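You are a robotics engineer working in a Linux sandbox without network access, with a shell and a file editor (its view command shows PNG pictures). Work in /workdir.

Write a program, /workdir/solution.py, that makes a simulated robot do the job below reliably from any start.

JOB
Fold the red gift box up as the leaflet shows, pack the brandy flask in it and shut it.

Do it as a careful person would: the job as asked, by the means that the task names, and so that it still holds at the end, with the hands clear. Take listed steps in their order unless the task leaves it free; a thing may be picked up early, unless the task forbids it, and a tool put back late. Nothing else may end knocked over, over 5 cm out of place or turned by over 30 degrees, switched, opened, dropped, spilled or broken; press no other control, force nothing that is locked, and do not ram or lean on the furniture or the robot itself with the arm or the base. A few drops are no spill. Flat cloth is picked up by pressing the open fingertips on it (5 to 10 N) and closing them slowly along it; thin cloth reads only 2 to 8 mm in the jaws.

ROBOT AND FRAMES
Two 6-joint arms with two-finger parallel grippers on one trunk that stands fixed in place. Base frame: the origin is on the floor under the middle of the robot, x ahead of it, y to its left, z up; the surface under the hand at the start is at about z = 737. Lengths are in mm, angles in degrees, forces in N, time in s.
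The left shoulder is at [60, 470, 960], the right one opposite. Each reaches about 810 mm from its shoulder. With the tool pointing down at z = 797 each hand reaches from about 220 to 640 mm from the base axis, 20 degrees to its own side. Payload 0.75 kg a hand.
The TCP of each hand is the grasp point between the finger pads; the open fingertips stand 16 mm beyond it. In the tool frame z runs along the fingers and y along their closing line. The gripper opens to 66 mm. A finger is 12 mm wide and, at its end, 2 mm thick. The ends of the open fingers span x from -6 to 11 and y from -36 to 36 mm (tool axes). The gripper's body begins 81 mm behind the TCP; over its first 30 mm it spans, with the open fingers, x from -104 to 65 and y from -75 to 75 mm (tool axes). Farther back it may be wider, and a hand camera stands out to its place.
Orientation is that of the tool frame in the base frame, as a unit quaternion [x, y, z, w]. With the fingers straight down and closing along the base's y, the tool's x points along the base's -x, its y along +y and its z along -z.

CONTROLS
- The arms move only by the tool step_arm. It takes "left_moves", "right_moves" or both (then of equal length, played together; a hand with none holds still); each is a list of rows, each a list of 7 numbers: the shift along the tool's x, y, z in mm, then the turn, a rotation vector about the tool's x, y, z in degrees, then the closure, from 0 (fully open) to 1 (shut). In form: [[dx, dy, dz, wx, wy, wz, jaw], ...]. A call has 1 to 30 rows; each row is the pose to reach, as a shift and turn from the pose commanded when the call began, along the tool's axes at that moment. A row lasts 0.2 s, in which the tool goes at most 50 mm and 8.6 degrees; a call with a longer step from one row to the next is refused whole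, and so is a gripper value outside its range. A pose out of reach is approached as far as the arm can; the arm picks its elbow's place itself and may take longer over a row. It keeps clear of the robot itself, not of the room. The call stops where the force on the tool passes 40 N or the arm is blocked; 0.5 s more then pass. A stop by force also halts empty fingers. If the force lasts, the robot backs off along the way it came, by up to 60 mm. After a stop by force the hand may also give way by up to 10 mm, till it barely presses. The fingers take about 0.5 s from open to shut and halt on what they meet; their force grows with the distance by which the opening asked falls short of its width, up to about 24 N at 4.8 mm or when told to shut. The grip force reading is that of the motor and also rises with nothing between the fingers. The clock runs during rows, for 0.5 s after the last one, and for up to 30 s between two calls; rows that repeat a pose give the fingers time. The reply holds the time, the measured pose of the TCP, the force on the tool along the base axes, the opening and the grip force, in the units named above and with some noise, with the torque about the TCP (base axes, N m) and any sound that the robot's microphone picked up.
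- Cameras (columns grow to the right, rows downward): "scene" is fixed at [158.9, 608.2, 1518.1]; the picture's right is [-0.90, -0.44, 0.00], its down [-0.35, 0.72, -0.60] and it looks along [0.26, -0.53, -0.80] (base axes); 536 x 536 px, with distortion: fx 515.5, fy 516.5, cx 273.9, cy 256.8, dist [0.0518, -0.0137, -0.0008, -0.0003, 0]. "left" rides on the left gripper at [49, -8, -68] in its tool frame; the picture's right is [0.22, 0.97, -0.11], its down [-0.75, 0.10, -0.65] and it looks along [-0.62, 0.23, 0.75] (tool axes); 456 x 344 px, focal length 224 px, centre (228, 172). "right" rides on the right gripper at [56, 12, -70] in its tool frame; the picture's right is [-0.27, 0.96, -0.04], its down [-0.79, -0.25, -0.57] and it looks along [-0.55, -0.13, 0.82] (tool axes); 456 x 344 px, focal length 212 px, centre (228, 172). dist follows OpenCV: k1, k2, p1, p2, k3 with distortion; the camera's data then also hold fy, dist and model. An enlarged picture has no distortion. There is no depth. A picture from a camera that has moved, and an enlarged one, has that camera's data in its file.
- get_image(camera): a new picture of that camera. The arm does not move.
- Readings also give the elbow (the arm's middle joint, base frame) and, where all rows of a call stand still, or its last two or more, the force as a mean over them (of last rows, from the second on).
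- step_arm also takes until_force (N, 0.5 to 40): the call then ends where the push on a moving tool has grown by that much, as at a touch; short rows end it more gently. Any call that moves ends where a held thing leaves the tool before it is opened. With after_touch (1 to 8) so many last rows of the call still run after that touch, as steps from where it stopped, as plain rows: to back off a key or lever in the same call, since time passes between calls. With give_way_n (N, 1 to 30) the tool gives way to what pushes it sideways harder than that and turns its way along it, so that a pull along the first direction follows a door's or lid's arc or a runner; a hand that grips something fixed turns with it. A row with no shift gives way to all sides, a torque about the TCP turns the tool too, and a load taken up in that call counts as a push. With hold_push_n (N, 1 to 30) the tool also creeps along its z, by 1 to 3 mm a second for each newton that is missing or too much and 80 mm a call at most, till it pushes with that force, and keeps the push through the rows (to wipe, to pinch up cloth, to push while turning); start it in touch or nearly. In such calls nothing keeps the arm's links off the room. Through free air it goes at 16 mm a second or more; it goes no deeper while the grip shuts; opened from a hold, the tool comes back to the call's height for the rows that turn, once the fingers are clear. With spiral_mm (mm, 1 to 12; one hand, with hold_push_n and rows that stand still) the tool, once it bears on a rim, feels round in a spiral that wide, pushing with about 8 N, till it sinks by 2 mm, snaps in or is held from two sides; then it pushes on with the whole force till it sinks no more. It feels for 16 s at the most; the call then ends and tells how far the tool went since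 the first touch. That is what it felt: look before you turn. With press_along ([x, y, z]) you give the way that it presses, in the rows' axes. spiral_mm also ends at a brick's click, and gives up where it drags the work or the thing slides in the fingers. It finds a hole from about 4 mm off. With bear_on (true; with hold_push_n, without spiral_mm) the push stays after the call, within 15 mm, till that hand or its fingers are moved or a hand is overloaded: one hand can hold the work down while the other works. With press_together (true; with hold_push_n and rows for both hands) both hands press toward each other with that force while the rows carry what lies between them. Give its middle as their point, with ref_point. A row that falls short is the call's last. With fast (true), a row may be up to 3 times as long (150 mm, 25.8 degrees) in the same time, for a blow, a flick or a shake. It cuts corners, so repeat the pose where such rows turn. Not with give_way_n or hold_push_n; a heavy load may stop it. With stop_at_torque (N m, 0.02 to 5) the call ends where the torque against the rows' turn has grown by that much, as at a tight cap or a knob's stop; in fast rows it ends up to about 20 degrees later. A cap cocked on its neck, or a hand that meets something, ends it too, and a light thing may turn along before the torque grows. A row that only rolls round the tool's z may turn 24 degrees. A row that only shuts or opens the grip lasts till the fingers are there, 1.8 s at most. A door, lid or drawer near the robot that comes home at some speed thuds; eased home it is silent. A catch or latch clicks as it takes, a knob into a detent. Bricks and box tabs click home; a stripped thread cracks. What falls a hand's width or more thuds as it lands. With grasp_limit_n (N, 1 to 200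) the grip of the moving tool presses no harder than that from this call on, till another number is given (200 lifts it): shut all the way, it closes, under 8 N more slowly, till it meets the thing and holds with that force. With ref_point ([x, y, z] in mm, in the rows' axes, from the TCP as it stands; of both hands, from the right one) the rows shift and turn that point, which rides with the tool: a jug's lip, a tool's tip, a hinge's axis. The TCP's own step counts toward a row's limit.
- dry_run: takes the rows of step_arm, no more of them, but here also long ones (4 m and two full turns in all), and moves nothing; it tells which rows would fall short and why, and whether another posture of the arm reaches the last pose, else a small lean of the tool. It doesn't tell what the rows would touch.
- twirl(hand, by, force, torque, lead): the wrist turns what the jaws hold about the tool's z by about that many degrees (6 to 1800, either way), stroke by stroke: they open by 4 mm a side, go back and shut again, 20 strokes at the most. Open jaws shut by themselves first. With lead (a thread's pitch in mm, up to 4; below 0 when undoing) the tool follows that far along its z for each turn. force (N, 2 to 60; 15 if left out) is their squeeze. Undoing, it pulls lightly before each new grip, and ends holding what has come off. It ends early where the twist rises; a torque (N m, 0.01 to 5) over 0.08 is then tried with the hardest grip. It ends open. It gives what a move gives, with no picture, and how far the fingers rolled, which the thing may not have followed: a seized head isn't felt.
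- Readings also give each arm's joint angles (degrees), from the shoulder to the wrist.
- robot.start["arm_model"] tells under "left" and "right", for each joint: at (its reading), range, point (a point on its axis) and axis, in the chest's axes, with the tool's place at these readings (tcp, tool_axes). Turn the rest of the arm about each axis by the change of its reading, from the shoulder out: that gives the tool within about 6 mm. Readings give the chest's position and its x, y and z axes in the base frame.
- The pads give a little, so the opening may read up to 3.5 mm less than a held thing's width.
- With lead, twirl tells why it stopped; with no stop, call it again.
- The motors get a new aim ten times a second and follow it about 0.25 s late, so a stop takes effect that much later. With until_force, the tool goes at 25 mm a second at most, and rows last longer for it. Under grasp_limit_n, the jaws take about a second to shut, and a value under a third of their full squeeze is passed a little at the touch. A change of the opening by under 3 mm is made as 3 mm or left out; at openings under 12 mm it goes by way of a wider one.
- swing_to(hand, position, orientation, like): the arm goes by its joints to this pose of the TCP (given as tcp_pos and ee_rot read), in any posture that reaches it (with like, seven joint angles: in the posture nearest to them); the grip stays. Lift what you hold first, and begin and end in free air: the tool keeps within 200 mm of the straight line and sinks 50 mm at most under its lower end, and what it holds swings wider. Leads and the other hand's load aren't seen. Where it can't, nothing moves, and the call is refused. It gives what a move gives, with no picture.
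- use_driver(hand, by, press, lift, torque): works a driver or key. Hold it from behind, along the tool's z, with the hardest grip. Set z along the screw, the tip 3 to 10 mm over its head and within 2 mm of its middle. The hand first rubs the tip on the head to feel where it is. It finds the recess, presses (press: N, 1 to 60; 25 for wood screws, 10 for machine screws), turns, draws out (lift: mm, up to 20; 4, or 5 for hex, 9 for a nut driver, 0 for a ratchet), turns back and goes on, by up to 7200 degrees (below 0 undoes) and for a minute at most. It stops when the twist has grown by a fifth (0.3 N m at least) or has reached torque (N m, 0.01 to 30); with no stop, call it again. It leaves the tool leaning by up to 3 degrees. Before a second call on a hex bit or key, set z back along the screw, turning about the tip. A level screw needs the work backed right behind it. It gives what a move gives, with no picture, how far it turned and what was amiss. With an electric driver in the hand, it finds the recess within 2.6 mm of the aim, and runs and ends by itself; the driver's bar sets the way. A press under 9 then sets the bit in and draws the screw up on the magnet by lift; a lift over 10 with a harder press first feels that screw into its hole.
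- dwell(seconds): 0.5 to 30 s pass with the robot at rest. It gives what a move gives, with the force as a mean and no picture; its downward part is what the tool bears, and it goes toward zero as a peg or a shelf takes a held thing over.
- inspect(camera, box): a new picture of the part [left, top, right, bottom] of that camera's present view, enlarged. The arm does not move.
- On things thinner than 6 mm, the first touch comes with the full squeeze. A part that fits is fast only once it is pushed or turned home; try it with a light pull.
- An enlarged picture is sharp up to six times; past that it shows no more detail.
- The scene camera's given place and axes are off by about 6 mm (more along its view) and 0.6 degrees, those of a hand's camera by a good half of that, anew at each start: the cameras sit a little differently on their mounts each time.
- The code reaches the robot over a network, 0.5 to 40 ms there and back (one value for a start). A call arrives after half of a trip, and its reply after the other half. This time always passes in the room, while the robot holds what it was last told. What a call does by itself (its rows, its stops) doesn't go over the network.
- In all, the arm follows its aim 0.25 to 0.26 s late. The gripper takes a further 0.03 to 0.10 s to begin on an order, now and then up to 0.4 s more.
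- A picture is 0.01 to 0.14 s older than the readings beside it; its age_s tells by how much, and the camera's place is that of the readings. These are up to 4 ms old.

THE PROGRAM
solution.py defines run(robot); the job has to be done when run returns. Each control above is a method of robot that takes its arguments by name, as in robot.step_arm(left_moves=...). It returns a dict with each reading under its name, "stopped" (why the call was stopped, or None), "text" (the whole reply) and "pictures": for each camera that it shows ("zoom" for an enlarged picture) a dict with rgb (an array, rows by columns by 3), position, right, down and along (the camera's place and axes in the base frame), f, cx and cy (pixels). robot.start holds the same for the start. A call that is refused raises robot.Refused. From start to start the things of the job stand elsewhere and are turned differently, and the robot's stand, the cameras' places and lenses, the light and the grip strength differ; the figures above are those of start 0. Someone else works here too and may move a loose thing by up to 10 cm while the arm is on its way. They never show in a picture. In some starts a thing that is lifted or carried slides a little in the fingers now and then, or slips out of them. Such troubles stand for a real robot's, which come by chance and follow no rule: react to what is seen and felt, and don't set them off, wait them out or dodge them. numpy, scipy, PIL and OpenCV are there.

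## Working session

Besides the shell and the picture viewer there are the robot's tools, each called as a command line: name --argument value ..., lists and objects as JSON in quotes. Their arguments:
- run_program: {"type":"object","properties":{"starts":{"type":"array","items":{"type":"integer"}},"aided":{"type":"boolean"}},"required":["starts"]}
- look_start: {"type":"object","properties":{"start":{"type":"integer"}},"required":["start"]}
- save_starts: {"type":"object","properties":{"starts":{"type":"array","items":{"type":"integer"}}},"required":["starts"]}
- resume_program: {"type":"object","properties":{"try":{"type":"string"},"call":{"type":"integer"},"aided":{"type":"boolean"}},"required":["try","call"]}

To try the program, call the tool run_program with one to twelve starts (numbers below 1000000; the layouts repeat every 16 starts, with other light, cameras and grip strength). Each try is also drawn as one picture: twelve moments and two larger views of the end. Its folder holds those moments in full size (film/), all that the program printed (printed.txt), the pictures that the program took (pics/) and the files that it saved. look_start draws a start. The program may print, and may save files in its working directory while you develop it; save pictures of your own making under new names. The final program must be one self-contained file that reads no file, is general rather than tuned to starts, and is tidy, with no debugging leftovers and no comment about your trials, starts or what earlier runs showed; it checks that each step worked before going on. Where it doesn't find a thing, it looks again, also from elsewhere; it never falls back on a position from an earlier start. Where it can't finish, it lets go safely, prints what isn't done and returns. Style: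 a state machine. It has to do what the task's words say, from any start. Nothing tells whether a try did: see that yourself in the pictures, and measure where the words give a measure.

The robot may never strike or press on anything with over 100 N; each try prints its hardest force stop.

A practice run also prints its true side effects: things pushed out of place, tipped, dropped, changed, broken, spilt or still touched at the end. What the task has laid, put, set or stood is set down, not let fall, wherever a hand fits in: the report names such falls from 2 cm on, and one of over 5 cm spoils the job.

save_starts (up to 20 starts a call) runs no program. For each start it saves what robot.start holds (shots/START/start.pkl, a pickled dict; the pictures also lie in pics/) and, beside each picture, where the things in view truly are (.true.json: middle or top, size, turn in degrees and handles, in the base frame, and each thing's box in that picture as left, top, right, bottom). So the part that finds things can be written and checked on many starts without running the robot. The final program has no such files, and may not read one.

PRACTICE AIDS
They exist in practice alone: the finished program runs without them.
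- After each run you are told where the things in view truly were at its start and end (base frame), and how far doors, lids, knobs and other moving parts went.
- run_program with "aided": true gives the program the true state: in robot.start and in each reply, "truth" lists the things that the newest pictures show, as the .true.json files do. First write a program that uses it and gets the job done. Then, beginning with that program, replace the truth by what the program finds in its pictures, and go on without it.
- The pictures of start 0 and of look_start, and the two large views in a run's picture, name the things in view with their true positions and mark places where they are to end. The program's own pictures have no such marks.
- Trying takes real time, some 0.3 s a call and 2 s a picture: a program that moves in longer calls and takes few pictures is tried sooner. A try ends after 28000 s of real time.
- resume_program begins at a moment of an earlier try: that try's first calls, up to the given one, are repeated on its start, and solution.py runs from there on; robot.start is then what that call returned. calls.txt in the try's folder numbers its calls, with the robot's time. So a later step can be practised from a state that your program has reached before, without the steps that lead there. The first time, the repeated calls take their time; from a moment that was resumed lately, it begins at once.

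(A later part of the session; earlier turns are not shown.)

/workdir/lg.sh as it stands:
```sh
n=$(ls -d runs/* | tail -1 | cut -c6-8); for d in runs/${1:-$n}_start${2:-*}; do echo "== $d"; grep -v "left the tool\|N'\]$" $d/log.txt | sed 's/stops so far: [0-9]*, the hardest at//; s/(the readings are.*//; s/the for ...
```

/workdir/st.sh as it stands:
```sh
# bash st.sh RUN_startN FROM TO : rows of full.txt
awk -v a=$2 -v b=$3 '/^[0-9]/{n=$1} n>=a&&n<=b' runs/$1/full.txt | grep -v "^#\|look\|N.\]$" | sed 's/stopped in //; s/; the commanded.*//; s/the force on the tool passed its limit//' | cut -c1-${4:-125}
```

```bash
cd /workdir && cat src/h_job.py
```

```text
# ---------------------------------------------------------------- the job

class Job(Planner):
    """The states of the job.  Each does its step, checks it and returns the name of the next state."""

    def __init__(self, robot):
        super().__init__(robot)
        self.state = next(iter(STATES))
        self.visits = dict.fromkeys(STATES, 0)
        self.rolling = None       # where the flat blank is rolled
        self.holder = None        # the hand that holds the front wall
        self.put_down = None      # how to get rid of what the hands carry
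        self.open_sides = ['right', 'left']

    def require(self, crease, low, high):
        if not low <= self.box.angles[crease] <= high:
            raise Trouble(f'the {crease} crease stands at {self.box.angles[crease]:.0f} degrees')

    def lies_off(self, place, distance=15):
        return norm(self.box.origin - place.origin) > distance or abs(self.box.yaw - place.yaw) > 8

    def hold(self, hand, press=10, angle=91):
        """Have this hand, or none, hold the box down by its front wall."""
        if self.holder not in (hand, None):
            self.leave_front_wall(self.holder, 20 if self.box.angles['right inner'] > 60 else 40)
            self.rest(self.holder)
            self.holder = None
        if hand is None:
            return
        fresh = self.holder is None
        if fresh:
            self.look(hand, {'front': 50} if 'front' in self.loose else {})
            self.take_front_wall(hand, self.work_place(False))
            self.holder = hand
        self.bear_on_front_wall(hand, press, angle)
        if fresh:
            self.look(OTHER[hand])

    def put_side_off(self, reason):
        """Leave a side wall till the other one is locked, which squares the box."""
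        self.open_sides.reverse()
        raise Trouble(f'the {self.open_sides[-1]} side wall {reason}')

    def flask_lies_at(self, place):
        return self.flask and norm(self.flask.origin - place.origin) < 15 and abs(wrap(self.flask.yaw - place.yaw)) < 12

    def pick_flask(self, grip):
        """Come down on the flask, unless it has been moved meanwhile; tell whether it is in the hand."""
        hand, planned = grip.hand, self.flask
        self.look_at_flask(hand)
        if self.flask_lies_at(planned):
            planned = self.flask
            self.rig.travel(**{hand: raised(backed(flask_way(planned, grip, OPEN), 60), 70)})
            self.rig.go(hand, [raised(backed(flask_way(planned, grip, OPEN), 12), 20)], 15)
            self.rig.settle(hand)
            if grip.tilt < 30:
                self.glance_at_flask(hand)
            if self.flask_lies_at(planned):
                way = flask_way(self.flask, grip, OPEN)
                self.rig.go(hand, [raised(way, 20), way], 6)
                self.rig.grip(hand, 50, 40, 0, 0)
                if 47 < self.rig.gap(hand) < 59 and self.rig.now(hand).tip[2] < way.tip[2] + 6:
                    self.rig.arms[hand].loaded, self.flask = True, None
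                    self.put_down = partial(self.set_flask_down, hand, way)
                    self.carry_flask(hand, [raised(self.rig.aim(hand), 16)])
                    return True
                self.rig.grip(hand, OPEN, OPEN, OPEN)
            self.rig.go(hand, [raised(backed(self.rig.aim(hand), 50), 60)], 15)
            self.flask = self.flask or planned
            self.look_at_flask(hand)
        self.rest(hand)
        return False

    def carry_flask(self, hand, ways):
        self.rig.go(hand, [way._replace(push=2 * UP) for way in ways], 12)
        if self.rig.gap(hand) < 40:
            raise Trouble('the flask slipped out of the fingers')

    def set_flask_down(self, hand, way, gap=OPEN):
        if self.rig.gap(hand) > 40:
            above = raised(way, max(self.rig.aim(hand).tip[2] - way.tip[2], 6))
            self.carry_flask(hand, [above._replace(gap=0)])
            self.rig.go(hand, [raised(way, 6)._replace(gap=0, push=2 * UP), way._replace(gap=0, push=-UP)], 6)
        self.rig.arms[hand].loaded, self.put_down = False, None
        self.rig.grip(hand, gap, gap, gap)

    def seek_flask(self):
        self.flask = self.flask or find_flask(self.look_round(), self.box.origin[2])
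        if self.flask is None:
            raise Trouble('the flask was not found')

    def flask_is_packed(self):
        if self.flask is None:
            return False
        return (np.abs(self.box.local('left', flask_points(self.flask))[:, :2]) < self.box.halves[1::-1] + 4).all()

    def move_flask_aside(self):
        grip, place = self.parking_move()
        if self.pick_flask(grip):
            goal = flask_way(place, grip, 0)
            self.carry_flask(grip.hand, [raised(goal, 16)])
            self.set_flask_down(grip.hand, goal)
            self.flask = place
            self.rig.go(grip.hand, [raised(backed(flask_way(place, grip, OPEN), 40), 80)], 15)
            self.rest(grip.hand)

    def take_flap(self, hand):
        """Pin the blank with the other hand, see that it has stayed, and pinch its side flap."""
        other, before = OTHER[hand], self.box
        self.press_down(other, self.pin_spot(self.box, other)[0])
        self.look(hand)
        if self.lies_off(before):
            raise Trouble('the box has been moved')
        self.pinch_flap(hand)
        self.withdraw(other)
        self.rig.go(other, [backed(raised(self.rig.aim(other), 50), 70)], 15)

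    def nudge_blank(self):
        hand, ways = self.nudge_route()
        self.rig.travel(**{hand: raised(ways[0], 90)})
        self.rig.go(hand, [raised(ways[0], 12)], 15)
        self.rig.go(hand, ways, 6)
        self.rig.go(hand, [raised(blend(ways[-1], ways[-2], .4), 4), raised(ways[-2], 90)._replace(push=0 * UP)])
        self.look(hand)
        self.rest(hand)

    def lift_off(self, hand):
        """Open the fingers and draw them out, but not toward the robot's frame if that is near."""
        if self.rig.arms[hand].gap < max(12, self.rig.gap(hand) - 3):
            self.rig.grip(hand, *[min(self.rig.gap(hand) + 16, OPEN)] * 3)
        aim = self.rig.aim(hand)._replace(push=0 * UP)
        least = aim.tip + [15 - beam_distance(hand_points(*aim[:3])), -np.inf, 0]
        ways = backed(raised(aim, 15), 45), backed(raised(aim, 70), 90)
        self.rig.go(hand, [way._replace(tip=np.maximum(way.tip, least)) for way in ways])

    def let_go(self):
        """Put down what is carried, open the fingers and take both hands away."""
        with suppress(Trouble):
            if self.put_down:
                self.put_down()
        for hand in sorted(HANDS, key=lambda hand: hand == self.holder):
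            self.rig.arms[hand].loaded = False
            low = self.rig.now(hand).tip[2] < TABLE_Z + 190
            for step in (self.withdraw, self.lift_off) * int(low) + (self.rest,):
                with suppress(Trouble):
                    step(hand)
        self.holder = self.put_down = None

    def advance(self):
        """Run the present state; after any trouble, let go and take stock before it is tried again."""
        self.visits[self.state] += 1
        try:
            self.state = STATES[self.state](self)
        except Trouble as trouble:
            print(f'{self.state}: {trouble}')
            self.let_go()
            with suppress(Trouble):
                if self.box:
                    hand = 'left' if self.box.origin[1] > 100 else 'right'
                    self.look(hand, {crease: self.box.angles[crease] for crease in self.loose})
                    self.rest(hand)

    # ------------------------------------------------------------ states

    def find_things(self):
        self.survey()
        self.rolling = self.work_place(True)
        return 'clear the table'

    def clear_table(self):
        self.seek_flask()
        if self.flask_room(self.flask) > 0 and self.packing_grip(self.flask)[0] > 5:
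            return 'fetch the blank'
        self.move_flask_aside()
        return 'clear the table'

    def fetch_blank(self):
        hand = max(HANDS, key=lambda hand: self.scoop_ease(self.box, hand))
        if self.scoop_ease(self.box, hand) < 8:
            self.nudge_blank()
            return 'fetch the blank'
        self.take_flap(hand)
        self.rest(OTHER[hand])
        self.slide_blank(hand, self.slide_route(hand))
        self.look(hand, {hand + ' outer': 7, hand + ' inner': 8})
        return 'raise the long walls'

    def raise_long_walls(self):
        if self.lies_off(self.rolling, 35):
            return 'fetch the blank'
        first = min(HANDS, key=self.box.flap_lift)
        self.take_flap(first)
        self.pinch_flap(OTHER[first])
        self.box = self.box.moved(*self.rolling.origin[:2], 0)
        self.loose = [crease for crease in CREASES if not crease.endswith('top')]
        self.put_down = partial(self.lay_blank, self.work_place(False))
        self.roll_blank()
        self.put_down()
        self.put_down = None
        self.rest('left')
        self.look('right', {'front': 42, 'back': 75, 'lid': 2, 'left inner': 10, 'right inner': 10})
        self.require('front', 25, 100)
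        self.require('back', 60, 100)
        return 'fold the left ears'

    def fold_ears(self, hand):
        for end, ear in ((-1, hand + ' front ear'), (1, hand + ' back ear')):
            for _ in range(3):
                if self.box.angles[ear] < 79:
                    self.hold(OTHER[hand], angle=86)
                    self.wipe_ear(hand, end)
                    self.look(hand, {ear: 88})
            self.require(ear, 70, 120)
        return 'fold the right ears' if hand == 'left' else 'fold the side walls'

    def fold_side(self):
        hand = self.open_sides[0]
        self.hold(OTHER[hand])
        outer, top, inner = (f'{hand} {crease}' for crease in ('outer', 'top', 'inner'))
        locked = ['front', 'back', outer, top, inner, hand + ' front ear', hand + ' back ear']
        if self.box.angles[outer] < 70:
            self.rig.heard = ''
            if self.box.kink(hand) < 50:
                self.kink_side(hand)
                self.look(hand, {outer: 20, top: 77})
            if self.box.kink(hand) < 50:
                self.put_side_off('did not keep its kink')
            self.raise_side(hand)
        elif 'click' not in self.rig.heard:
            self.straddle_side(hand)
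        if 'click' not in self.rig.heard:
            self.roll_side(hand)
            self.latch_side(hand)
        if 'click' not in self.rig.heard:
            self.put_side_off('did not click home')
        self.box = self.box.folded(dict.fromkeys(locked, 90))
        self.look(hand, {outer: 90})
        self.require(outer, 70, 110)
        self.press_home(hand)
        self.box = self.box.folded(dict.fromkeys(locked, 90))
        self.loose = [crease for crease in self.loose if crease not in locked]
        self.open_sides.remove(hand)
        self.rig.heard = ''
        return 'fold the side walls' if self.open_sides else 'fold the tuck'

    def crease_tuck(self):
        self.hold('right', 15)
        self.look('left')
        if self.box.angles['tuck'] < 55 or self.box.angles['lid'] > -20:
            self.fold_tuck('left')
            self.look('left', {'lid': -33, 'tuck': 72})
        self.require('lid', -50, -20)
        self.require('tuck', 55, 100)
        return 'fold the left wing'

    def crease_wing(self, hand):
        self.hold(OTHER[hand], 15)
        self.twist_wing(hand)
        self.look(hand, {hand + ' wing': 58})
        self.require(hand + ' wing', 42, 90)
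        return 'fold the right wing' if hand == 'left' else 'pack the flask'

    def pack_flask(self):
        self.hold(None)
        self.seek_flask()
        if self.flask_is_packed():
            return 'guide the wings in'
        ease, grip = self.packing_grip(self.flask)
        if ease < 0:
            self.move_flask_aside()
        elif self.pick_flask(grip):
            def over(x, y, z, gap=0):
                place = Place(self.box.origin + self.box.side_axes('right') @ [x, y, CARD + z], self.box.yaw + 90 - grip.flip)
                return flask_way(place, grip, gap)

            h = self.box.size[2]
            self.carry_flask('right', [over(-25, 240, 16)])
            self.put_down = partial(self.set_flask_down, 'right', over(-25, 240, -CARD))
            self.look('left')
            self.rest('left')
            self.carry_flask('right', [over(-25, 200, h + 22), over(-25, 0, h + 22), over(-8, 0, h + 5)])
            self.rig.settle('right')
            self.carry_flask('right', [over(0, 0, 12)])
            self.set_flask_down('right', over(1, 0, 0), 60)
            self.rig.go('right', [over(-8, 0, h + 10, 60)])
            self.flask = Place(self.box.origin, self.box.yaw + 90 - grip.flip)
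            self.glance_at_flask('right')
            self.rig.go('right', [over(-40, 30, 100, 60), over(-40, 200, 130, 60)], 15)
        return 'pack the flask'

    def tuck_wings(self):
        self.look('right')
        if self.box.angles['lid'] < 0 and self.lies_off(self.work_place(False)):
            self.hold('right')
            self.hold(None)
            return 'guide the wings in'
        self.guide_wings()
        self.require('lid', 44, 70)
        self.set_lid()
        self.rest('left')
        self.look('right', {'lid': 46, 'left wing': 86, 'right wing': 86})
        self.require('lid', 36, 95)
        return 'shut the lid'

    def shut_box(self):
        if self.box.angles['lid'] < 36:
            return 'guide the wings in'
        hand = max(HANDS, key=self.shutting_ease)
        self.back_up(OTHER[hand])
        self.look(hand)
        self.ready(hand, tool(-90, 22, 180), 30, (-40, 120, 170))
        if self.box.angles['lid'] < 68:
            self.insert_tuck(hand)
        self.press_lid(hand)
        self.withdraw(OTHER[hand], (15, 15, 20), (10, 150, 80))
        self.rest(*HANDS)
        self.box = self.box.folded({'tuck': 88, 'left wing': 88, 'right wing': 88})
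        self.look('right', {'lid': 92})
        self.require('lid', max(91.5 - self.visits[self.state], 87), 100)
        return None


STATES = {'find the things': Job.find_things,
          'clear the table': Job.clear_table,
          'fetch the blank': Job.fetch_blank,
          'raise the long walls': Job.raise_long_walls,
          'fold the left ears': lambda job: job.fold_ears('left'),
          'fold the right ears': lambda job: job.fold_ears('right'),
          'fold the side walls': Job.fold_side,
          'fold the tuck': Job.crease_tuck,
          'fold the left wing': lambda job: job.crease_wing('left'),
          'fold the right wing': lambda job: job.crease_wing('right'),
          'pack the flask': Job.pack_flask,
          'guide the wings in': Job.tuck_wings,
          'shut the lid': Job.shut_box}

MOST_VISITS = 9


def run(robot):
    job = Job(robot)
    try:
        while job.state and job.visits[job.state] < MOST_VISITS:
            job.advance()
    finally:
        job.let_go()
    if job.state:
        names = list(STATES)
        print('Not done:', ', '.join(names[names.index(job.state):]))
    else:
        print('The flask is packed and the box is shut.')
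```

```bash
cd /workdir && cat src/c_motion.py; cat dev.py
```

```text
# ---------------------------------------------------------------- moving

def blend(start, goal, t):
    """The waypoint a share t of the way from one to another."""
    return Way(start.tip + (goal.tip - start.tip) * t, start.axes @ turn(turn_between(start.axes, goal.axes) * t),
               start.gap + (goal.gap - start.gap) * t, start.push + (goal.push - start.push) * t)


class Arm:
    """One arm: the errors of its joint readings and the state of its soft servos."""

    def __init__(self, hand):
        self.hand = hand
        self.offsets = np.zeros(6)
        self.shift = np.zeros(3)
        self.droop = 0.           # how much lower the fingertips were felt to be than the camera made them
        self.target = None
        self.commanded = None
        self.heading = np.zeros(6)
        self.trim = np.zeros(6)
        self.push = np.zeros(3)
        self.gap = OPEN
        self.loaded = False
        self.adrift = False

    def pose(self, q):
        """Where the fingertips truly are at these joint readings."""
        tcp, axes = forward(self.hand, q + self.offsets)
        return tcp + axes @ TCP_TO_TIP + self.shift, axes

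    def correct_height(self, miss):
        """Take in that the fingertips are that much lower than believed."""
        droop = np.clip(self.droop + miss, -4, 8)
        self.shift[2] -= droop - self.droop
        self.droop = droop

    def solve(self, tip, axes):
        q = inverse(self.hand, tip - axes @ TCP_TO_TIP - self.shift, axes)
        if q is None or (q - self.offsets < JOINT_MIN).any() or (q - self.offsets > JOINT_MAX).any():
            raise Trouble(f'the {self.hand} hand cannot reach {np.round(tip)}')
        return q - self.offsets

    def ease(self, *ways):
        """How far a run of poses keeps from the arm's limits and the robot's frame; below zero it is to be avoided."""
        margins, joints = [], []
        for way in ways:
            q = inverse(self.hand, way.tip - way.axes @ TCP_TO_TIP - self.shift, way.axes)
            if q is None or (q - self.offsets < JOINT_MIN + 2).any() or (q - self.offsets > JOINT_MAX - 1).any():
                return -100.
            stretch = norm(way.tip - way.axes[:, 2] * (WRIST_TO_TCP + TCP_TO_TIP[2]) - shoulder(self.hand))
            joints.append(q - self.offsets)
            margins += [*(joints[-1] - JOINT_MIN - 5), *(JOINT_MAX - joints[-1] - 3), (540 - stretch) / 3,
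                        beam_distance(hand_points(*way[:3])) - 12]
        return min(margins) if np.abs(np.diff(joints, axis=0)).max(initial=0) < 150 else -100.

    def lead(self, previous, q, push):
        """The command that brings the joints to q and pushes, despite sag and friction."""
        self.heading = np.clip(self.heading + (q - previous) / .12, -1, 1)
        load = np.degrees(jacobian(self.hand, q + self.offsets).T @ push / 1000 / SERVO_STIFFNESS)
        return q - sag(self.hand, q) + SERVO_FRICTION * self.heading + self.trim + load


class Rig:
    """Moves both arms along waypoints."""

    def __init__(self, robot):
        self.robot = robot
        self.reading = robot.start
        self.arms = {hand: Arm(hand) for hand in HANDS}
        self.heard = ''

    def call(self, name, **arguments):
        try:
            reply = getattr(self.robot, name)(**arguments)
        except self.robot.Refused as refusal:
            raise Trouble(f'{name} was refused: {refusal}') from refusal
        self.reading = {**self.reading, **reply}
        self.heard += reply.get('text', '')
        return reply

    def joints(self, hand):
        return read_joints(hand, self.reading)

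    def gap(self, hand):
        return self.reading[hand + '_finger_gap']

    def now(self, hand):
        return Way(*self.arms[hand].pose(self.joints(hand)), self.gap(hand))

    def aim(self, hand):
        arm = self.arms[hand]
        return Way(*arm.pose(arm.target), arm.gap, arm.push)

    def bulk(self, hand):
        """Clouds of points whose hulls enclose the arm; the last ten are the fingers."""
        joints = chain(hand, self.joints(hand) + self.arms[hand].offsets)[2][1:4, None] + 30 * BLOCK_GRID
        return [np.vstack(joints[:2]), np.vstack(joints[1:]), *hand_points(*self.now(hand)[:3]).reshape(-1, len(BLOCK_GRID), 3)]

    def wait(self, seconds):
        self.call('dwell', seconds=seconds)

    def swing(self, hand, q):
        """Go by the joints; afterwards the commanded pose is known exactly."""
        tcp, axes = forward(hand, q)
        self.call('swing_to', hand=hand, position=tcp.tolist(),
                  orientation=Rotation.from_matrix(axes).as_quat().tolist(),
                  like=np.insert(q * joint_signs(hand), 2, 0).tolist())
        arm = self.arms[hand]
        arm.commanded, arm.target, arm.push, arm.adrift = q, self.joints(hand), np.zeros(3), False

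    def play(self, paths):
        """Run equally long lists of (joints, gap, push), one for each moving hand."""
        commands = {hand: [] for hand in paths}
        previous = {hand: self.joints(hand) for hand in paths}
        last = {hand: self.arms[hand].commanded for hand in paths}
        for steps in zip(*paths.values()):
            goals, parts = {}, 1
            for hand, (q, gap, push) in zip(paths, steps):
                goals[hand] = self.arms[hand].lead(previous[hand], q, push), gap
                previous[hand] = q
                a, b = forward(hand, last[hand]), forward(hand, goals[hand][0])
                parts = max(parts, 1 + int(max(norm(a[0] - b[0]) / 45, norm(turn_between(a[1], b[1])) / 7.8)))
            for hand, (goal, gap) in goals.items():
                commands[hand] += [(q, gap) for q in np.linspace(last[hand], goal, parts + 1)[1:]]
                last[hand] = goal
        self.send(commands)
        for hand, path in paths.items():
            self.arms[hand].target, _, self.arms[hand].push = path[-1]

    def send(self, commands):
        """Send lists of (joints, gap) in as many calls as it takes."""
        while any(commands.values()):
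            done = self.step({hand: rows[:30] for hand, rows in commands.items()})
            commands = {hand: rows[done:] for hand, rows in commands.items()}

    def step(self, commands):
        """Make one call and tell how many rows it got through."""
        moves = {}
        for hand, rows in commands.items():
            start, start_axes = forward(hand, self.arms[hand].commanded)
            moves[hand + '_moves'] = []
            for q, gap in rows:
                tcp, axes = forward(hand, q)
                row = np.r_[(tcp - start) @ start_axes, turn_between(start_axes, axes), np.clip(1 - gap / OPEN, 0, 1)]
                moves[hand + '_moves'].append(row.tolist())
        reply = self.call('step_arm', **moves)
        early = re.search(r'(?:stopped in|out of reach.*?) row (\d+)', f"{reply['stopped']} {reply['text']}")
        done = min(int(early[1]), len(rows)) if early else len(rows)
        for hand, rows in commands.items():
            self.arms[hand].commanded, self.arms[hand].gap = rows[done - 1]
        if reply['stopped']:
            self.recover(reply['stopped'], any(self.arms[hand].loaded for hand in commands))
        elif early:
            self.give_up('a pose was out of reach', commands)
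        elif self.gone_slack():
            self.recover()
        return done

    def strain(self, hand):
        """The force with which the arm must be pulling toward its commanded pose."""
        q = self.joints(hand)
        torques = np.radians(self.arms[hand].commanded + sag(hand, q) - q) * SERVO_STIFFNESS
        return norm(np.linalg.lstsq(jacobian(hand, q).T / 1000, torques, rcond=None)[0])

    def gone_slack(self):
        """Whether both arms have stopped pulling as after a stop, though none was told."""
        return all(norm(self.reading[hand + '_ft_force']) < 3.5 for hand in HANDS) and max(map(self.strain, HANDS)) > 9

    def give_up(self, reason, hands):
        for hand in hands:
            arm = self.arms[hand]
            arm.target, arm.push, arm.adrift = self.joints(hand), np.zeros(3), True
        raise Trouble(reason)

    def recover(self, stop=None, loaded=False):
        """A stop leaves both arms commanded to stay where they are; a flap sliding off the fingers is no reason for one."""
        wanted = {hand: arm.commanded for hand, arm in self.arms.items()}
        for hand, arm in self.arms.items():
            arm.commanded, arm.adrift = self.joints(hand) - sag(hand, self.joints(hand)), True
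        if stop and (loaded or 'left the tool' not in stop):
            self.give_up(stop, HANDS)
        self.send({hand: [(q, arm.gap) for q in np.linspace(arm.commanded, wanted[hand], 5)[1:]]
                   for hand, arm in self.arms.items()})

    def move(self, step, **ways):
        """Go straight from waypoint to waypoint, at most `step` mm a row; the hands keep in time."""
        paths = {hand: [] for hand in ways}
        here = {hand: self.aim(hand) for hand in ways}
        for goals in zip(*ways.values()):
            goals = dict(zip(ways, goals))
            turns = {hand: turn_between(here[hand].axes, goals[hand].axes) for hand in ways}
            rows = 1 + int(max(max(norm(goal.tip - here[hand].tip) / step, norm(turns[hand]) / 6,
                                   norm(goal.push - here[hand].push) / 2) for hand, goal in goals.items()) - 1e-6)
            for hand, goal in goals.items():
                for t in np.arange(1, rows + 1) / rows:
                    way = blend(here[hand], goal, t)
                    paths[hand].append((self.arms[hand].solve(way.tip, way.axes), way.gap, way.push))
            here = goals
        self.play(paths)

    def go(self, hand, ways, step=10):
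        self.move(step, **{hand: ways})

    def grip(self, hand, *gaps):
        """Work the fingers with the arm at rest."""
        self.send({hand: [(self.arms[hand].commanded, gap) for gap in gaps]})

    def travel(self, **goals):
        """Go through free air, evenly in the joints; an arm that ends up astray is given its command anew."""
        for hand in goals:
            if self.arms[hand].adrift:
                self.swing(hand, self.arms[hand].commanded)
        ends = {hand: self.arms[hand].solve(goal.tip, goal.axes) for hand, goal in goals.items()}
        rows = 2 + int(max(np.max(np.abs(q - self.arms[hand].target) / [4, 4, 4, 7, 7, 7]) for hand, q in ends.items()))
        self.unsettle(*goals)
        self.play({hand: [(q, goals[hand].gap, np.zeros(3)) for q in np.linspace(self.arms[hand].target, end, rows)[1:]]
                   for hand, end in ends.items()})
        for hand, end in ends.items():
            if (np.abs(self.joints(hand) - end) > 2 * SERVO_FRICTION + .5).any():
                self.swing(hand, self.arms[hand].commanded)

    def unsettle(self, *hands):
        """Drop the corrections of the last settling, which hold only for its pose and push."""
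        for hand in hands:
            self.arms[hand].trim = np.zeros(6)

    def settle(self, *hands):
        """Take out what is left between the targets and the readings."""
        arms = {hand: self.arms[hand] for hand in hands}
        for attempt in range(3):
            if all(norm(self.now(hand).tip - self.aim(hand).tip) < 1.2 for hand in hands):
                break
            for hand, arm in arms.items():
                arm.trim = np.clip(arm.trim + .7 * (attempt > 0) * (arm.target - self.joints(hand)), -1.5, 1.5)
            self.play({hand: [(arm.target, arm.gap, arm.push)] for hand, arm in arms.items()})



# ---- development hooks
import pickle, base64, traceback, sys, copy, zlib, io
np.set_printoptions(precision=0,suppress=True,linewidth=200)
LOG=open('log.txt','w'); FULL=open('full.txt','w')
def log(*a): print(*a,file=LOG,flush=True); print(*a,file=FULL,flush=True)
TRUTH={'front wall':'front','back wall':'back','lid':'lid','tuck flap':'tuck'}
for _h in HANDS: TRUTH.update({f'{_h} {a}':f'{_h} {b}' for a,b in (('front ear','front ear'),('back ear','back ear'),('lid wing','wing'),('outer wall','outer'),('wall top','top'),('inner wall','inner'))})
ab=lambda n:''.join(w[0] for w in n.split()) if ' ' in n else n
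class _U(pickle.Unpickler):
    def persistent_load(s,n): return globals()[n]
class _P(pickle.Pickler):
    def persistent_id(s,o): return o.__name__ if isinstance(o,type) and o.__name__ in('Box','Arm','Eye','View','Place','Way','Grip','Rig') else None
def dumps(o): f=io.BytesIO(); _P(f).dump(o); return zlib.compress(f.getvalue())
def loads(b): return _U(io.BytesIO(zlib.decompress(b))).load()
class Counting:
    def __init__(s,r,n=0): s.r=r; s.n=n; s.start=r.start; s.Refused=r.Refused; s.pics=0
    def __getattr__(s,k):
        def f(**a):
            s.n+=1; rep=getattr(s.r,k)(**a); s.pics+=k in('get_image','inspect')
            ex=[l[:170] for l in rep['text'].split('\n') if l and not l.startswith(('left_','right_','chest','time','left joints','right joints','stops so far'))]
            if ex and k not in('get_image','inspect'): log('  TEXT',s.n,ex)
            return rep
        return f
class Dev(Job):
    shots=[]; looks=[]; gauge=None; known={}
    def hook(s):
        call=s.rig.call
        def logged(name,**a):
            r=call(name,**a); T,A=s.truth(); s.known={**s.known,**A,**{k:T[k] for k in('','brandy flask') if k in T}}
            if name in('step_arm','dwell') and a.get('seconds',9)>.5:
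                f=sys._getframe(1)
                while isinstance(f.f_locals.get('self'),Rig) or f.f_code.co_name in('go','go_both','roll'): f=f.f_back
                if f.f_code.co_name not in('tour','rest','face'): print(s.rig.robot.n,f'{f.f_code.co_name}+{f.f_lineno-f.f_code.co_firstlineno}',s.status(),file=FULL,flush=True)
            return r
        s.rig.call=logged
    def truth(s):
        T={t['name'].replace('red gift box','').strip():t for t in s.rig.reading.get('truth',[])}
        return T,{TRUTH[n]:t['now'] for n,t in T.items() if n in TRUTH}
    def true_place(s,t,yaw=90):
        o,c,d=s.gauge; return (*(o+rz(d)@(t['centre']-c))[:2],float(wrap(t['yaw']+yaw+d)))
    def status(s):
        T,A=s.truth(); b=T.get(''); old=s.__dict__.setdefault('shown',{}); new={n:a for n,a in A.items() if abs(a-old.get(n,0))>2.5}; old.update(new)
        d=f"{np.array(s.true_place(b))-[*s.box.origin[:2],s.box.yaw]} t{b['tilt']}" if b and s.gauge else ''
        return ' '.join([*(f"{ab(n)}={a:.0f}" for n,a in sorted(new.items())),' '.join(d.replace('.','').split()),
            *[h[0]+" "+",".join(f"{v:.0f}" for v in (s.rig.now(h).tip-s.rig.aim(h).tip)@s.box.side_axes(h))+f" g{s.rig.gap(h):.0f}" for h in HANDS if False],
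            *[h[0]+" "+",".join(f"{v:.0f}" for v in s.box.local(h,s.rig.now(h).tip))+f" g{s.rig.gap(h):.0f} F{norm(np.array(s.rig.reading[h+'_ft_force'])):.0f}" for h in HANDS if s.box and s.box.local(h,s.rig.now(h).tip)[2]<215]])
    def survey(s):
        super().survey(); b=s.known.get('')
        if b: s.gauge=(s.box.origin.copy(),np.array(b['centre']),s.box.yaw-b['yaw']-90)
        log('box',s.box.origin,round(s.box.yaw),s.box.size,'flask',s.flask and (s.flask.origin[:2],s.flask.yaw),'leaf',s.leaflet.origin[:2],s.leaflet.yaw,'edge',5*np.argmax(s.table[:,130]>0))
        s.first_views=[]
    def measure(s,views,ex):
        t=s.box.moved(*s.true_place(s.known[''])).folded(ex) if s.gauge and '' in s.known else None
        if t: t.angles.update({k:v for k,v in s.known.items() if k in TRUTH.values() and (k in s.truth()[1] or abs(v-t.angles.get(k,0))<25)})
        s.looks.append((s.state,s.rig.robot.pics,[(n,v.joints) for v in views for n,e in s.eyes.items() if e is v.eye],{h:(s.rig.joints(h),s.rig.gap(h)) for h in HANDS},s.box.folded(ex),(ex,list(s.loose)),copy.deepcopy(t),list(s.truth()[1])))
        open('looks.pkl','wb').write(dumps((s.eyes,s.looks)))
        b=super().measure(views,ex); g=b and agreement(views,b); n=len(s.looks)-1
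        if b is None: log(f'   look{n} NO FIT')
        elif t:
            e=np.r_[b.origin[:2]-t.origin[:2],b.yaw-t.yaw]; bad=[f'{ab(k)}:{b.angles[k]:.0f}/{v:.0f}' for k,v in s.truth()[1].items() if k in s.loose and abs(v-b.angles[k])>(8 if 'inner' in k else 4)]
            (log if bad or np.abs(e).max()>3 else partial(print,file=FULL))(f'   look{n} err',g,e,*bad)
        else: print(f'   look{n}',g,b.origin[:2],round(b.yaw),*[f'{ab(k)}={v:.0f}' for k,v in b.angles.items() if abs(v-s.box.angles[k])>3 or k in ex],file=FULL,flush=True)
        return t if USE_TRUTH else b
    def snap(s,tag):
        if not SNAP: return
        v=s.picture('scene',s.box.origin+[0,0,50]+BLOCK_GRID*[110,150,50]); im=cv2.resize(v.rgb[...,::-1],(320,320),interpolation=cv2.INTER_AREA); o=(255*(im/255)**.8).astype('uint8').copy()
        cv2.putText(o,tag,(4,16),0,.5,(255,0,0),2); s.shots.append(o)
        S=s.shots+[o*0]*(-len(s.shots)%5); cv2.imwrite('sheet.png',np.vstack([np.hstack(S[i:i+5]) for i in range(0,len(S),5)]))
    def mark(s):
        d={k:v for k,v in s.__dict__.items() if k!='rig'}
        open(f'mark_{s.rig.robot.n}.pkl','wb').write(dumps((s.rig.robot.n,d,s.rig.arms))); log(f'#{s.rig.robot.n}',s.state)
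def run(robot):
    if RESUME: j=Dev.__new__(Dev); j.rig=Rig(Counting(robot)); j.rig.robot.n,d,j.rig.arms=loads(base64.b64decode(RESUME)); j.__dict__.update(d)
    else: j=Dev(Counting(robot)); j.state=next(iter(STATES))
    j.hook()
    try:
        for _ in range(40):
            j.mark()
            if j.state in(None,STOP) or j.visits[j.state]>=MOST_VISITS or len(TROUBLES)>=MAXT: break
            state=j.state; j.advance()
            if j.box: j.snap(state)
    except Exception: log([l.strip().split(', in ')[-1] for l in traceback.format_exc().split(chr(10)) if ", in " in l][1:],traceback.format_exc().split(chr(10))[-2]); j.snap('error')
TROUBLES=[]
def _wrap(f):
    def g(j):
        try: return f(j)
        except Trouble as t:
            TROUBLES.append(t); log('  TROUBLE',j.rig.robot.n,[l.strip().split(', in ')[-1] for l in traceback.format_exc().split(chr(10)) if ", in " in l][1:5],str(t)[:110]); j.snap('trouble'); raise
    return g
for _k in STATES: STATES[_k]=_wrap(STATES[_k])
_slack=Rig.gone_slack; STRAIN=open('strain.txt','w')
def _logged_slack(r):
    g=_slack(r); print(r.robot.n,*[f"{norm(r.reading[h+'_ft_force']):.1f} {r.strain(h):.1f}" for h in HANDS],file=STRAIN,flush=True)
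    if g: log('  SLACK',r.robot.n)
    return g
Rig.gone_slack=_logged_slack
_swing=Rig.swing
def _logged_swing(r,h,q):
    a=r.arms[h]
    if a.target is not None and not a.adrift: log('  ASTRAY',r.robot.n,h,np.round(r.joints(h)-a.target,1).tolist())
    _swing(r,h,q)
Rig.swing=_logged_swing
```

```bash
cd /workdir && cat src/b_model.py; ls runs | tail -25; sed -n 315,345p runs/087_start226/calls.txt | cut -c1-200
```

```text
# ---------------------------------------------------------------- the box

CARD = 3.
USUAL_SIZE = (185., 102., 50.)
Panel = namedtuple('Panel', 'parent hinge outward outline')


@lru_cache(16)
def cut_net(length, width, height):
    """The panels of the flat blank, parents first, with outlines in the box frame."""
    l, w = length / 2, width / 2
    wall_end, ear, wall_top = l - 3.1, w - 4.2, w + height
    outer, top, inner = l + height, l + height + 6.7, l + 2 * height + 4
    lid, lid_end, wing, tuck_end = width - 2.7, l - 10.8, height - 9.8, l - 15.8
    tuck = wall_top + lid + height - 6
    ear_outline = [(w + 3.8, wall_end), (w + 3.8, wall_end + ear - 3.5), (w + 7.8, wall_end + ear),
                   (w + .63 * height, wall_end + ear), (wall_top - 3.4, wall_end + ear / 2),
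                   (wall_top - 1.8, wall_end)]
    wing_shape = ((0, 0), (.012, .16), (.047, .35), (.11, .51), (.195, .68), (.42, 1), (.755, 1))
    wing_outline = [(wall_top + 3.3 + a * lid, lid_end + b * wing) for a, b in wing_shape]
    wing_outline.append((wall_top + lid - 6.5, lid_end))
    tuck_outline = [(wall_top + lid, tuck_end)]
    tuck_outline += [(tuck - 22 + 22 * sin(a), tuck_end - 22 + 22 * cos(a)) for a in (0, 30, 60, 90)]
    front_outline = [(11 - wall_top, 2), (7.5 - wall_top, 8), (-wall_top, 11.5), (-wall_top, wall_end),
                     (-w, wall_end)]

    def whole(half):
        return half + [(x, -y) for x, y in half[::-1]]

    net = {'base': Panel(None, None, None, whole([(-w, l), (w, l)])),
           'front': Panel('base', (-w, 0), (-1, 0), whole(front_outline)),
           'back': Panel('base', (w, 0), (1, 0), whole([(w, wall_end), (wall_top, wall_end)])),
           'lid': Panel('back', (wall_top, 0), (1, 0), whole([(wall_top, lid_end), (wall_top + lid, lid_end)])),
           'tuck': Panel('lid', (wall_top + lid, 0), (1, 0), whole(tuck_outline))}
    for hand, s in SIDE.items():
        for name, parent, hinge, outline in (
                ('front ear', 'front', wall_end, [(-x, y) for x, y in ear_outline]),
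                ('back ear', 'back', wall_end, ear_outline),
                ('wing', 'lid', lid_end, wing_outline),
                ('outer', 'base', l, [(w, l), (w + 1.6, l + 6), (w + 1.6, outer), (-w - 1.6, outer),
                                      (-w - 1.6, l + 6), (-w, l)]),
                ('top', hand + ' outer', outer, [(w - 2.4, outer), (w - 2.4, top), (2.4 - w, top), (2.4 - w, outer)]),
                ('inner', hand + ' top', top, [(w - 2.4, top), (w - 5.8, inner), (5.8 - w, inner), (2.4 - w, top)])):
            net[f'{hand} {name}'] = Panel(parent, (0, s * hinge), (0, s), [(x, s * y) for x, y in outline])
    return net


def fold_net(net, angles):
    """For each panel, the turn and shift that take its flat outline to its folded place."""
    places = {}
    for name, panel in net.items():
        if panel.parent is None:
            places[name] = np.eye(3), UP * CARD / 2
            continue
        axes, shift = places[panel.parent]
        angle = angles[name]
        fold = ry(-angle * panel.outward[0]) if panel.outward[0] else rx(angle * panel.outward[1])
        hinge = np.array([*panel.hinge, 0.])
        places[name] = axes @ fold, shift + axes @ (hinge - fold @ hinge)
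    return places


@lru_cache(16)
def net_bounds(*size):
    """For each panel, the lines that bound it: inside is where (x, y, 1) times each of them is negative."""
    net = cut_net(*size)
    lines = np.tile([0., 0., -1.], (len(net), 10, 1))
    for panel_lines, panel in zip(lines, net.values()):
        hull = ConvexHull(panel.outline).equations
        panel_lines[:len(hull)] = hull
    return lines


def on_blank(size, x, y):
    points = np.stack([x, y, np.ones_like(x)], -1)
    return np.any([(points @ lines.T).max(-1) <= 0 for lines in net_bounds(*size)], 0)


@lru_cache(16)
def net_rim(*size):
    """Points all round each flat panel: its number, the point, the outward direction and whether the card is cut there."""
    rows = []
    for number, (panel, usual) in enumerate(zip(cut_net(*size).values(), cut_net(*USUAL_SIZE).values())):
        corners = np.array(panel.outline)
        sides = np.roll(corners, -1, 0) - corners
        winding = np.sign(np.sum(corners[:, 0] * sides[:, 1] - corners[:, 1] * sides[:, 0]))
        for corner, side, count in zip(corners, sides, norm(np.roll(usual.outline, -1, 0) - usual.outline) // 7):
            outward = winding * side[::-1] * [1, -1] / norm(side)
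            rows += [(number, *(corner + side * (i + .5) / count), 0, *outward, 0) for i in range(int(count))]
    numbers, points, outward = np.split(np.array(rows), [1, 4], 1)
    return np.int32(numbers[:, 0]), points, outward, ~on_blank(size, *(points + outward).T[:2])


CREASES = tuple(cut_net(*USUAL_SIZE))[1:]
Rim = namedtuple('Rim', 'panels points outward normals cut')
Way = namedtuple('Way', 'tip axes gap push', defaults=(np.zeros(3),))


class Box:
    """What is believed about the box: its place, its size and the angle of each crease."""

    def __init__(self, origin, yaw, size, angles=()):
        self.origin = np.array(origin, float)
        self.yaw = float(yaw)
        self.size = np.array(size, float)
        self.angles = dict.fromkeys(CREASES, 0.) | dict(angles)

    def moved(self, x, y, yaw):
        return Box([x, y, self.origin[2]], yaw, self.size, self.angles)

    def folded(self, angles):
        return Box(self.origin, self.yaw, self.size, self.angles | dict(angles))

    @property
    def halves(self):
        """Half the length, half the width and the height."""
        return self.size * [.5, .5, 1]

    def kink(self, hand):
        """The angle between the outer and the inner wall of a side flap."""
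        return self.angles[hand + ' top'] + self.angles[hand + ' inner']

    def flap_lift(self, hand):
        """How high the end of a side flap stands off the table."""
        outer, top, inner = (self.angles[f'{hand} {crease}'] for crease in ('outer', 'top', 'inner'))
        return self.size[2] * (sin(outer) + sin(outer + top + inner))

    def places(self):
        """The axes and the origin of each folded panel in the base frame."""
        axes, shifts = zip(*fold_net(cut_net(*self.size), self.angles).values())
        return rz(self.yaw) @ np.array(axes), self.origin + np.array(shifts) @ rz(self.yaw).T

    def rim(self):
        panels, points, outward, cut = net_rim(*self.size)
        axes, shifts = (part[panels] for part in self.places())
        return Rim(panels, np.einsum('nij,nj->ni', axes, points) + shifts,
                   np.einsum('nij,nj->ni', axes, outward), axes[:, :, 2], cut)

    def hits(self, eye, points, own):
        """How far from the eye the ray to each point first meets a panel other than its own."""
        axes, shifts = self.places()
        starts = (eye - shifts)[:, None] @ axes
        rays = (points - eye) / norm(points - eye)[:, None] @ axes
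        lengths = -starts[..., 2] / (rays[..., 2] + 1e-9)
        spots = starts + rays * lengths[..., None] + UP
        met = ((spots @ net_bounds(*self.size).transpose(0, 2, 1)).max(2) < 0) & (lengths > 0)
        return np.where(met & (np.arange(len(axes))[:, None] != own), lengths, np.inf).min(0)

    def side_axes(self, hand):
        """The box's axes, mirrored so that Y points to that hand's side."""
        return rz(self.yaw) * [1, SIDE[hand], 1]

    def way(self, hand, point, axes, gap, push=(0, 0, 0)):
        """A waypoint from the terms of the left hand, mirrored for the right one."""
        side = self.side_axes(hand)
        return Way(self.origin + side @ point, side @ axes * [1, SIDE[hand], 1], gap, side @ push)

    def local(self, hand, point):
        return (point - self.origin) @ self.side_axes(hand)


087_start225
087_start226
087_start227
087_start229
087_start230
087_start231
087_start233
087_start234
087_start235
087_start237
087_start238
087_start239
088_start226
088_start227
088_start229
089_start226
089_start227
090_start227
091_start227
092_start227
093_start227
094_start227
095_start227
096_start227
097_start227
315 747.1 s step_arm
316 748.1 s dwell
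317 748.1 s inspect
318 748.2 s inspect
319 754.8 s step_arm
320 757.4 s step_arm
321 760.9 s step_arm
322 762.6 s step_arm
323 763.3 s step_arm
324 764.2 s step_arm
325 765.0 s step_arm
326 766.7 s step_arm
327 771.2 s step_arm
328 772.2 s dwell
329 772.2 s inspect
330 772.2 s inspect
331 776.7 s step_arm
332 778.4 s step_arm
333 784.5 s step_arm
334 790.9 s step_arm
335 791.6 s step_arm
336 795.1 s step_arm
337 795.9 s swing_to
338 799.4 s step_arm
339 800.1 s step_arm
340 801.4 s step_arm
341 805.2 s step_arm
342 805.9 s swing_to
343 809.6 s step_arm
344 815.0 s step_arm
345 816.0 s dwell
```

```bash
cd /workdir && bash st.sh 089_start226 270 345 150; for r in 090 091 092 093 094 095 096 097; do bash lg.sh $r | cut -c1-400; done
```

```text
270 raise_side+8 rbe=99 ro=45 rt=104 [-3 -1 -0] t0 l -56,32,28 g2 F13 r -18,121,31 g46 F11
271 raise_side+10 rfe=89 ro=88 rt=73 [-3 -1 -0] t0 l -56,32,28 g2 F12 r -18,79,61 g46 F8
272 roll_side+3 rbe=102 [-3 -0 -0] t0 l -56,32,28 g2 F13 r -21,71,55 g44 F11
273 roll_side+4 rbe=90 ri=90 rt=53 [-3 -0 -0] t0 l -56,32,28 g2 F13 r -11,74,26 g36 F10
274 latch_side+2 ri=114 rt=47 [-2 1 1] t0 l -56,33,28 g2 F12 r -8,79,26 g19 F11
275 latch_side+3 ri=119 rt=50 [-2 -0 1] t0 l -56,33,28 g2 F11 r -9,83,25 g14 F8
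276 knead_side+2 back=75 ri=124 [-2 -0 -0] t0 l -56,33,27 g2 F11 r -10,85,25 g9 F10
277 knead_side+3 back=78 rt=58 [-2 -0 -0] t0 l -56,32,27 g2 F12 r -10,86,24 g8 F6
278 knead_side+3 [-2 -0 -0] t0 l -56,33,27 g2 F11 r -10,86,24 g8 F8
279 stroke_side+3 ri=116 rt=54 [-2 -0 -0] t0 l -56,32,27 g2 F12 r -10,84,24 g16 F9
280 stroke_side+4 [-2 -0 -0] t0 l -56,32,27 g2 F11 r -11,84,31 g16 F7
281 stroke_side+5 ri=120 rt=59 [-2 -0 -0] t0 l -56,33,27 g2 F12 r -11,85,31 g8 F2
282 stroke_side+6 ri=118 rt=62 [-2 -0 -0] t0 l -56,33,27 g2 F13 r -9,85,28 g8 F13
283 knead_side+2 back=81 ri=111 rt=69 [-2 -0 -0] t0 l -56,33,27 g2 F12 r -11,85,22 g8 F3
284 knead_side+3 rt=72 [-2 -0 -0] t0 l -56,33,27 g2 F13 r -11,86,21 g8 F9
285 knead_side+3 [-2 -0 -0] t0 l -56,33,27 g2 F12 r -11,85,21 g8 F7
286 stroke_side+3 ri=102 rt=77 [-2 -0 -0] t0 l -56,33,27 g2 F11 r -11,86,21 g16 F11
287 stroke_side+4 [-2 -0 -0] t0 l -56,33,27 g2 F12 r -10,86,31 g16 F7
288 stroke_side+5 [-2 -1 -0] t0 l -56,32,27 g2 F10 r -11,86,32 g9 F2
  TEXT 289 ['heard: click']
289 stroke_side+6 back=88 ri=98 rt=83 [-2 -0 -0] t0 l -56,32,27 g2 F11 r -10,86,23 g9 F5
290 latch_side+10 [-2 -0 -0] t0 l -56,32,27 g2 F11 r -10,86,22 g30 F2
291 withdraw+5 [-2 -0 -0] t0 l -56,33,27 g2 F11 r -36,116,102 g30 F11
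296 ready+1 [-2 -1 -1] t0 l -57,32,27 g2 F11 r -21,159,144 g40 F9
297 press_home+4 [-2 -1 -1] t0 l -56,32,27 g2 F11 r -8,83,72 g40 F12
298 press_home+5 [-2 -1 -1] t0 l -56,32,27 g2 F10 r -7,83,72 g40 F14
299 press_home+5 [-2 -1 -1] t0 l -56,32,27 g2 F11 r -7,83,72 g40 F12
300 press_home+5 [-1 0 0] t0 l -56,32,27 g2 F10 r -8,82,70 g40 F9
301 press_home+6 lid=11 [-1 0 0] t0 l -56,33,27 g2 F10 r -7,82,63 g40 F24
302 withdraw+5 [-1 0 0] t0 l -56,33,27 g2 F11 r -17,152,148 g40 F11
303 withdraw+5 [-1 0 0] t0 l -56,33,27 g2 F7 r -17,153,148 g40 F9
304 leave_front_wall+2 [-1 0 0] t0 l -56,32,27 g20 F3 r -17,153,148 g40 F9
305 withdraw+5 [-1 0 0] t0 l -81,141,147 g20 F9 r -17,153,148 g40 F8
311 ready+1 [-3 -2 -1] t0 r -60,175,173 g36 F7
312 ready+1 [-3 -2 -1] t0 r -55,166,156 g36 F7
313 take_front_wall+7 [-3 -2 -1] t0 r -55,35,27 g36 F5
314 take_front_wall+8 [-4 -1 0] t0 r -57,36,26 g2 F5
315 take_front_wall+11 [-5 0 0] t0 r -57,35,26 g2 F6
316 pinch+1 [-5 0 0] t0 r -58,35,26 g2 F6
317 take_front_wall+16 [-2 -0 1] t1 r -56,36,26 g2 F11
318 bear_on_front_wall+3 [-3 1 1] t0 r -55,35,26 g2 F16
323 ready+1 [-3 -1 -1] t0 l -16,200,116 g66 F5 r -56,35,26 g2 F14
324 kink_side+9 [-3 -1 -1] t0 l -17,196,41 g66 F7 r -56,35,26 g2 F15
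325 kink_side+10 lo=62 [-3 -1 -1] t0 l -16,87,56 g66 F13 r -56,35,26 g2 F16
326 kink_side+12 li=10 lo=89 lt=70 lid=7 [-2 -1 -1] t0 l -18,8,86 g39 F11 r -55,35,25 g2 F14
327 kink_side+12 lo=-0 lt=135 [-2 -1 -1] t0 l -18,77,53 g39 F7 r -55,35,25 g2 F13
328 kink_side+15 [-2 -1 -1] t0 l -18,77,52 g39 F8 r -55,35,25 g2 F14
329 kink_side+16 li=2 lt=80 [-2 -1 -1] t0 l -15,179,136 g66 F9 r -55,35,25 g2 F15
334 ready+1 [-3 -1 -1] t0 l -17,186,125 g46 F4 r -56,35,25 g2 F13
335 raise_side+7 lo=17 [-3 -1 -1] t0 l -18,185,36 g46 F8 r -56,35,25 g2 F14
336 raise_side+8 lbe=96 lfe=97 lo=42 lt=116 [-3 -1 -1] t0 l -20,124,28 g46 F19 r -56,35,25 g2 F15
337 raise_side+10 lbe=90 lfe=90 lo=90 lt=81 [-3 -1 -1] t0 l -20,78,63 g46 F9 r -56,35,25 g2 F15
338 roll_side+3 [-3 -1 -1] t0 l -22,71,55 g44 F9 r -56,35,25 g2 F15
339 roll_side+4 li=54 lt=99 [-2 -1 -1] t0 l -13,78,21 g35 F9 r -55,35,25 g2 F14
340 latch_side+2 li=79 lt=86 [-2 -2 -2] t0 l -12,80,20 g19 F11 r -55,35,25 g2 F13
341 latch_side+3 li=107 lt=73 [-2 -2 -2] t0 l -11,85,21 g8 F10 r -55,35,25 g2 F14
  TEXT 342 ['heard: click']
342 knead_side+2 li=96 lt=84 [-2 -1 -1] t0 l -13,85,19 g8 F5 r -55,35,25 g2 F12
343 knead_side+3 [-3 0 -1] t0 l -14,86,19 g8 F2 r -55,34,25 g2 F13
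344 knead_side+3 [-3 0 -1] t0 l -14,86,19 g8 F8 r -55,34,25 g2 F13
345 stroke_side+3 li=92 lt=88 [-3 0 -1] t0 l -12,87,20 g16 F8 r -55,34,25 g2 F12
== runs/090_start227
#105 blank; box [274. 174. 741.] 6.639348349645144 [('left', np.float64(-2.965084371250846)), ('right', 18)]
#151 walls; 
== runs/091_start227
#105 blank; scene [274. 174. 741.] 8 {'ri': 8, 'rt': 9, 'ro': 11}
left [274. 174. 741.] 8 {'ri': 8, 'rt': 9, 'ro': 11}
right [274. 174. 741.] 8 {'ri': 8, 'rt': 9, 'ro': 11}
ri=8 ro=11 rt=9 [0 0 0] t0 l 25,-1,8 g60 F1 r 20,158,37 g66 F2 [('left', [-5.3, -0.4, 7.3], [0.0, -0.4, 1.3]), ('right', [19.2, 189.2, 27.4], [-1.1, -1.2, 0.2])]
#108 None; 
== runs/092_start227
#105 blank; scene [259. 236. 741.] 6 {}
left [259. 236. 741.] 6 {}
right [259. 236. 741.] 6 {}
[0 0 0] t0 l 191,94,12 g0 F9 [('left', [190.7, 94.0, 11.9], [-7.0, 4.4, 2.4]), ('right', [1.1, 622.3, 306.4], [0.3, 1.3, -3.8])]
#108 None; 
== runs/093_start227

== runs/094_start227

== runs/095_start227

== runs/096_start227

== runs/097_start227
grep: runs/093_start227/log.txt: No such file or directory
grep: runs/094_start227/log.txt: No such file or directory
grep: runs/095_start227/log.txt: No such file or directory
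grep: runs/096_start227/log.txt: No such file or directory
grep: runs/097_start227/log.txt: No such file or directory
```

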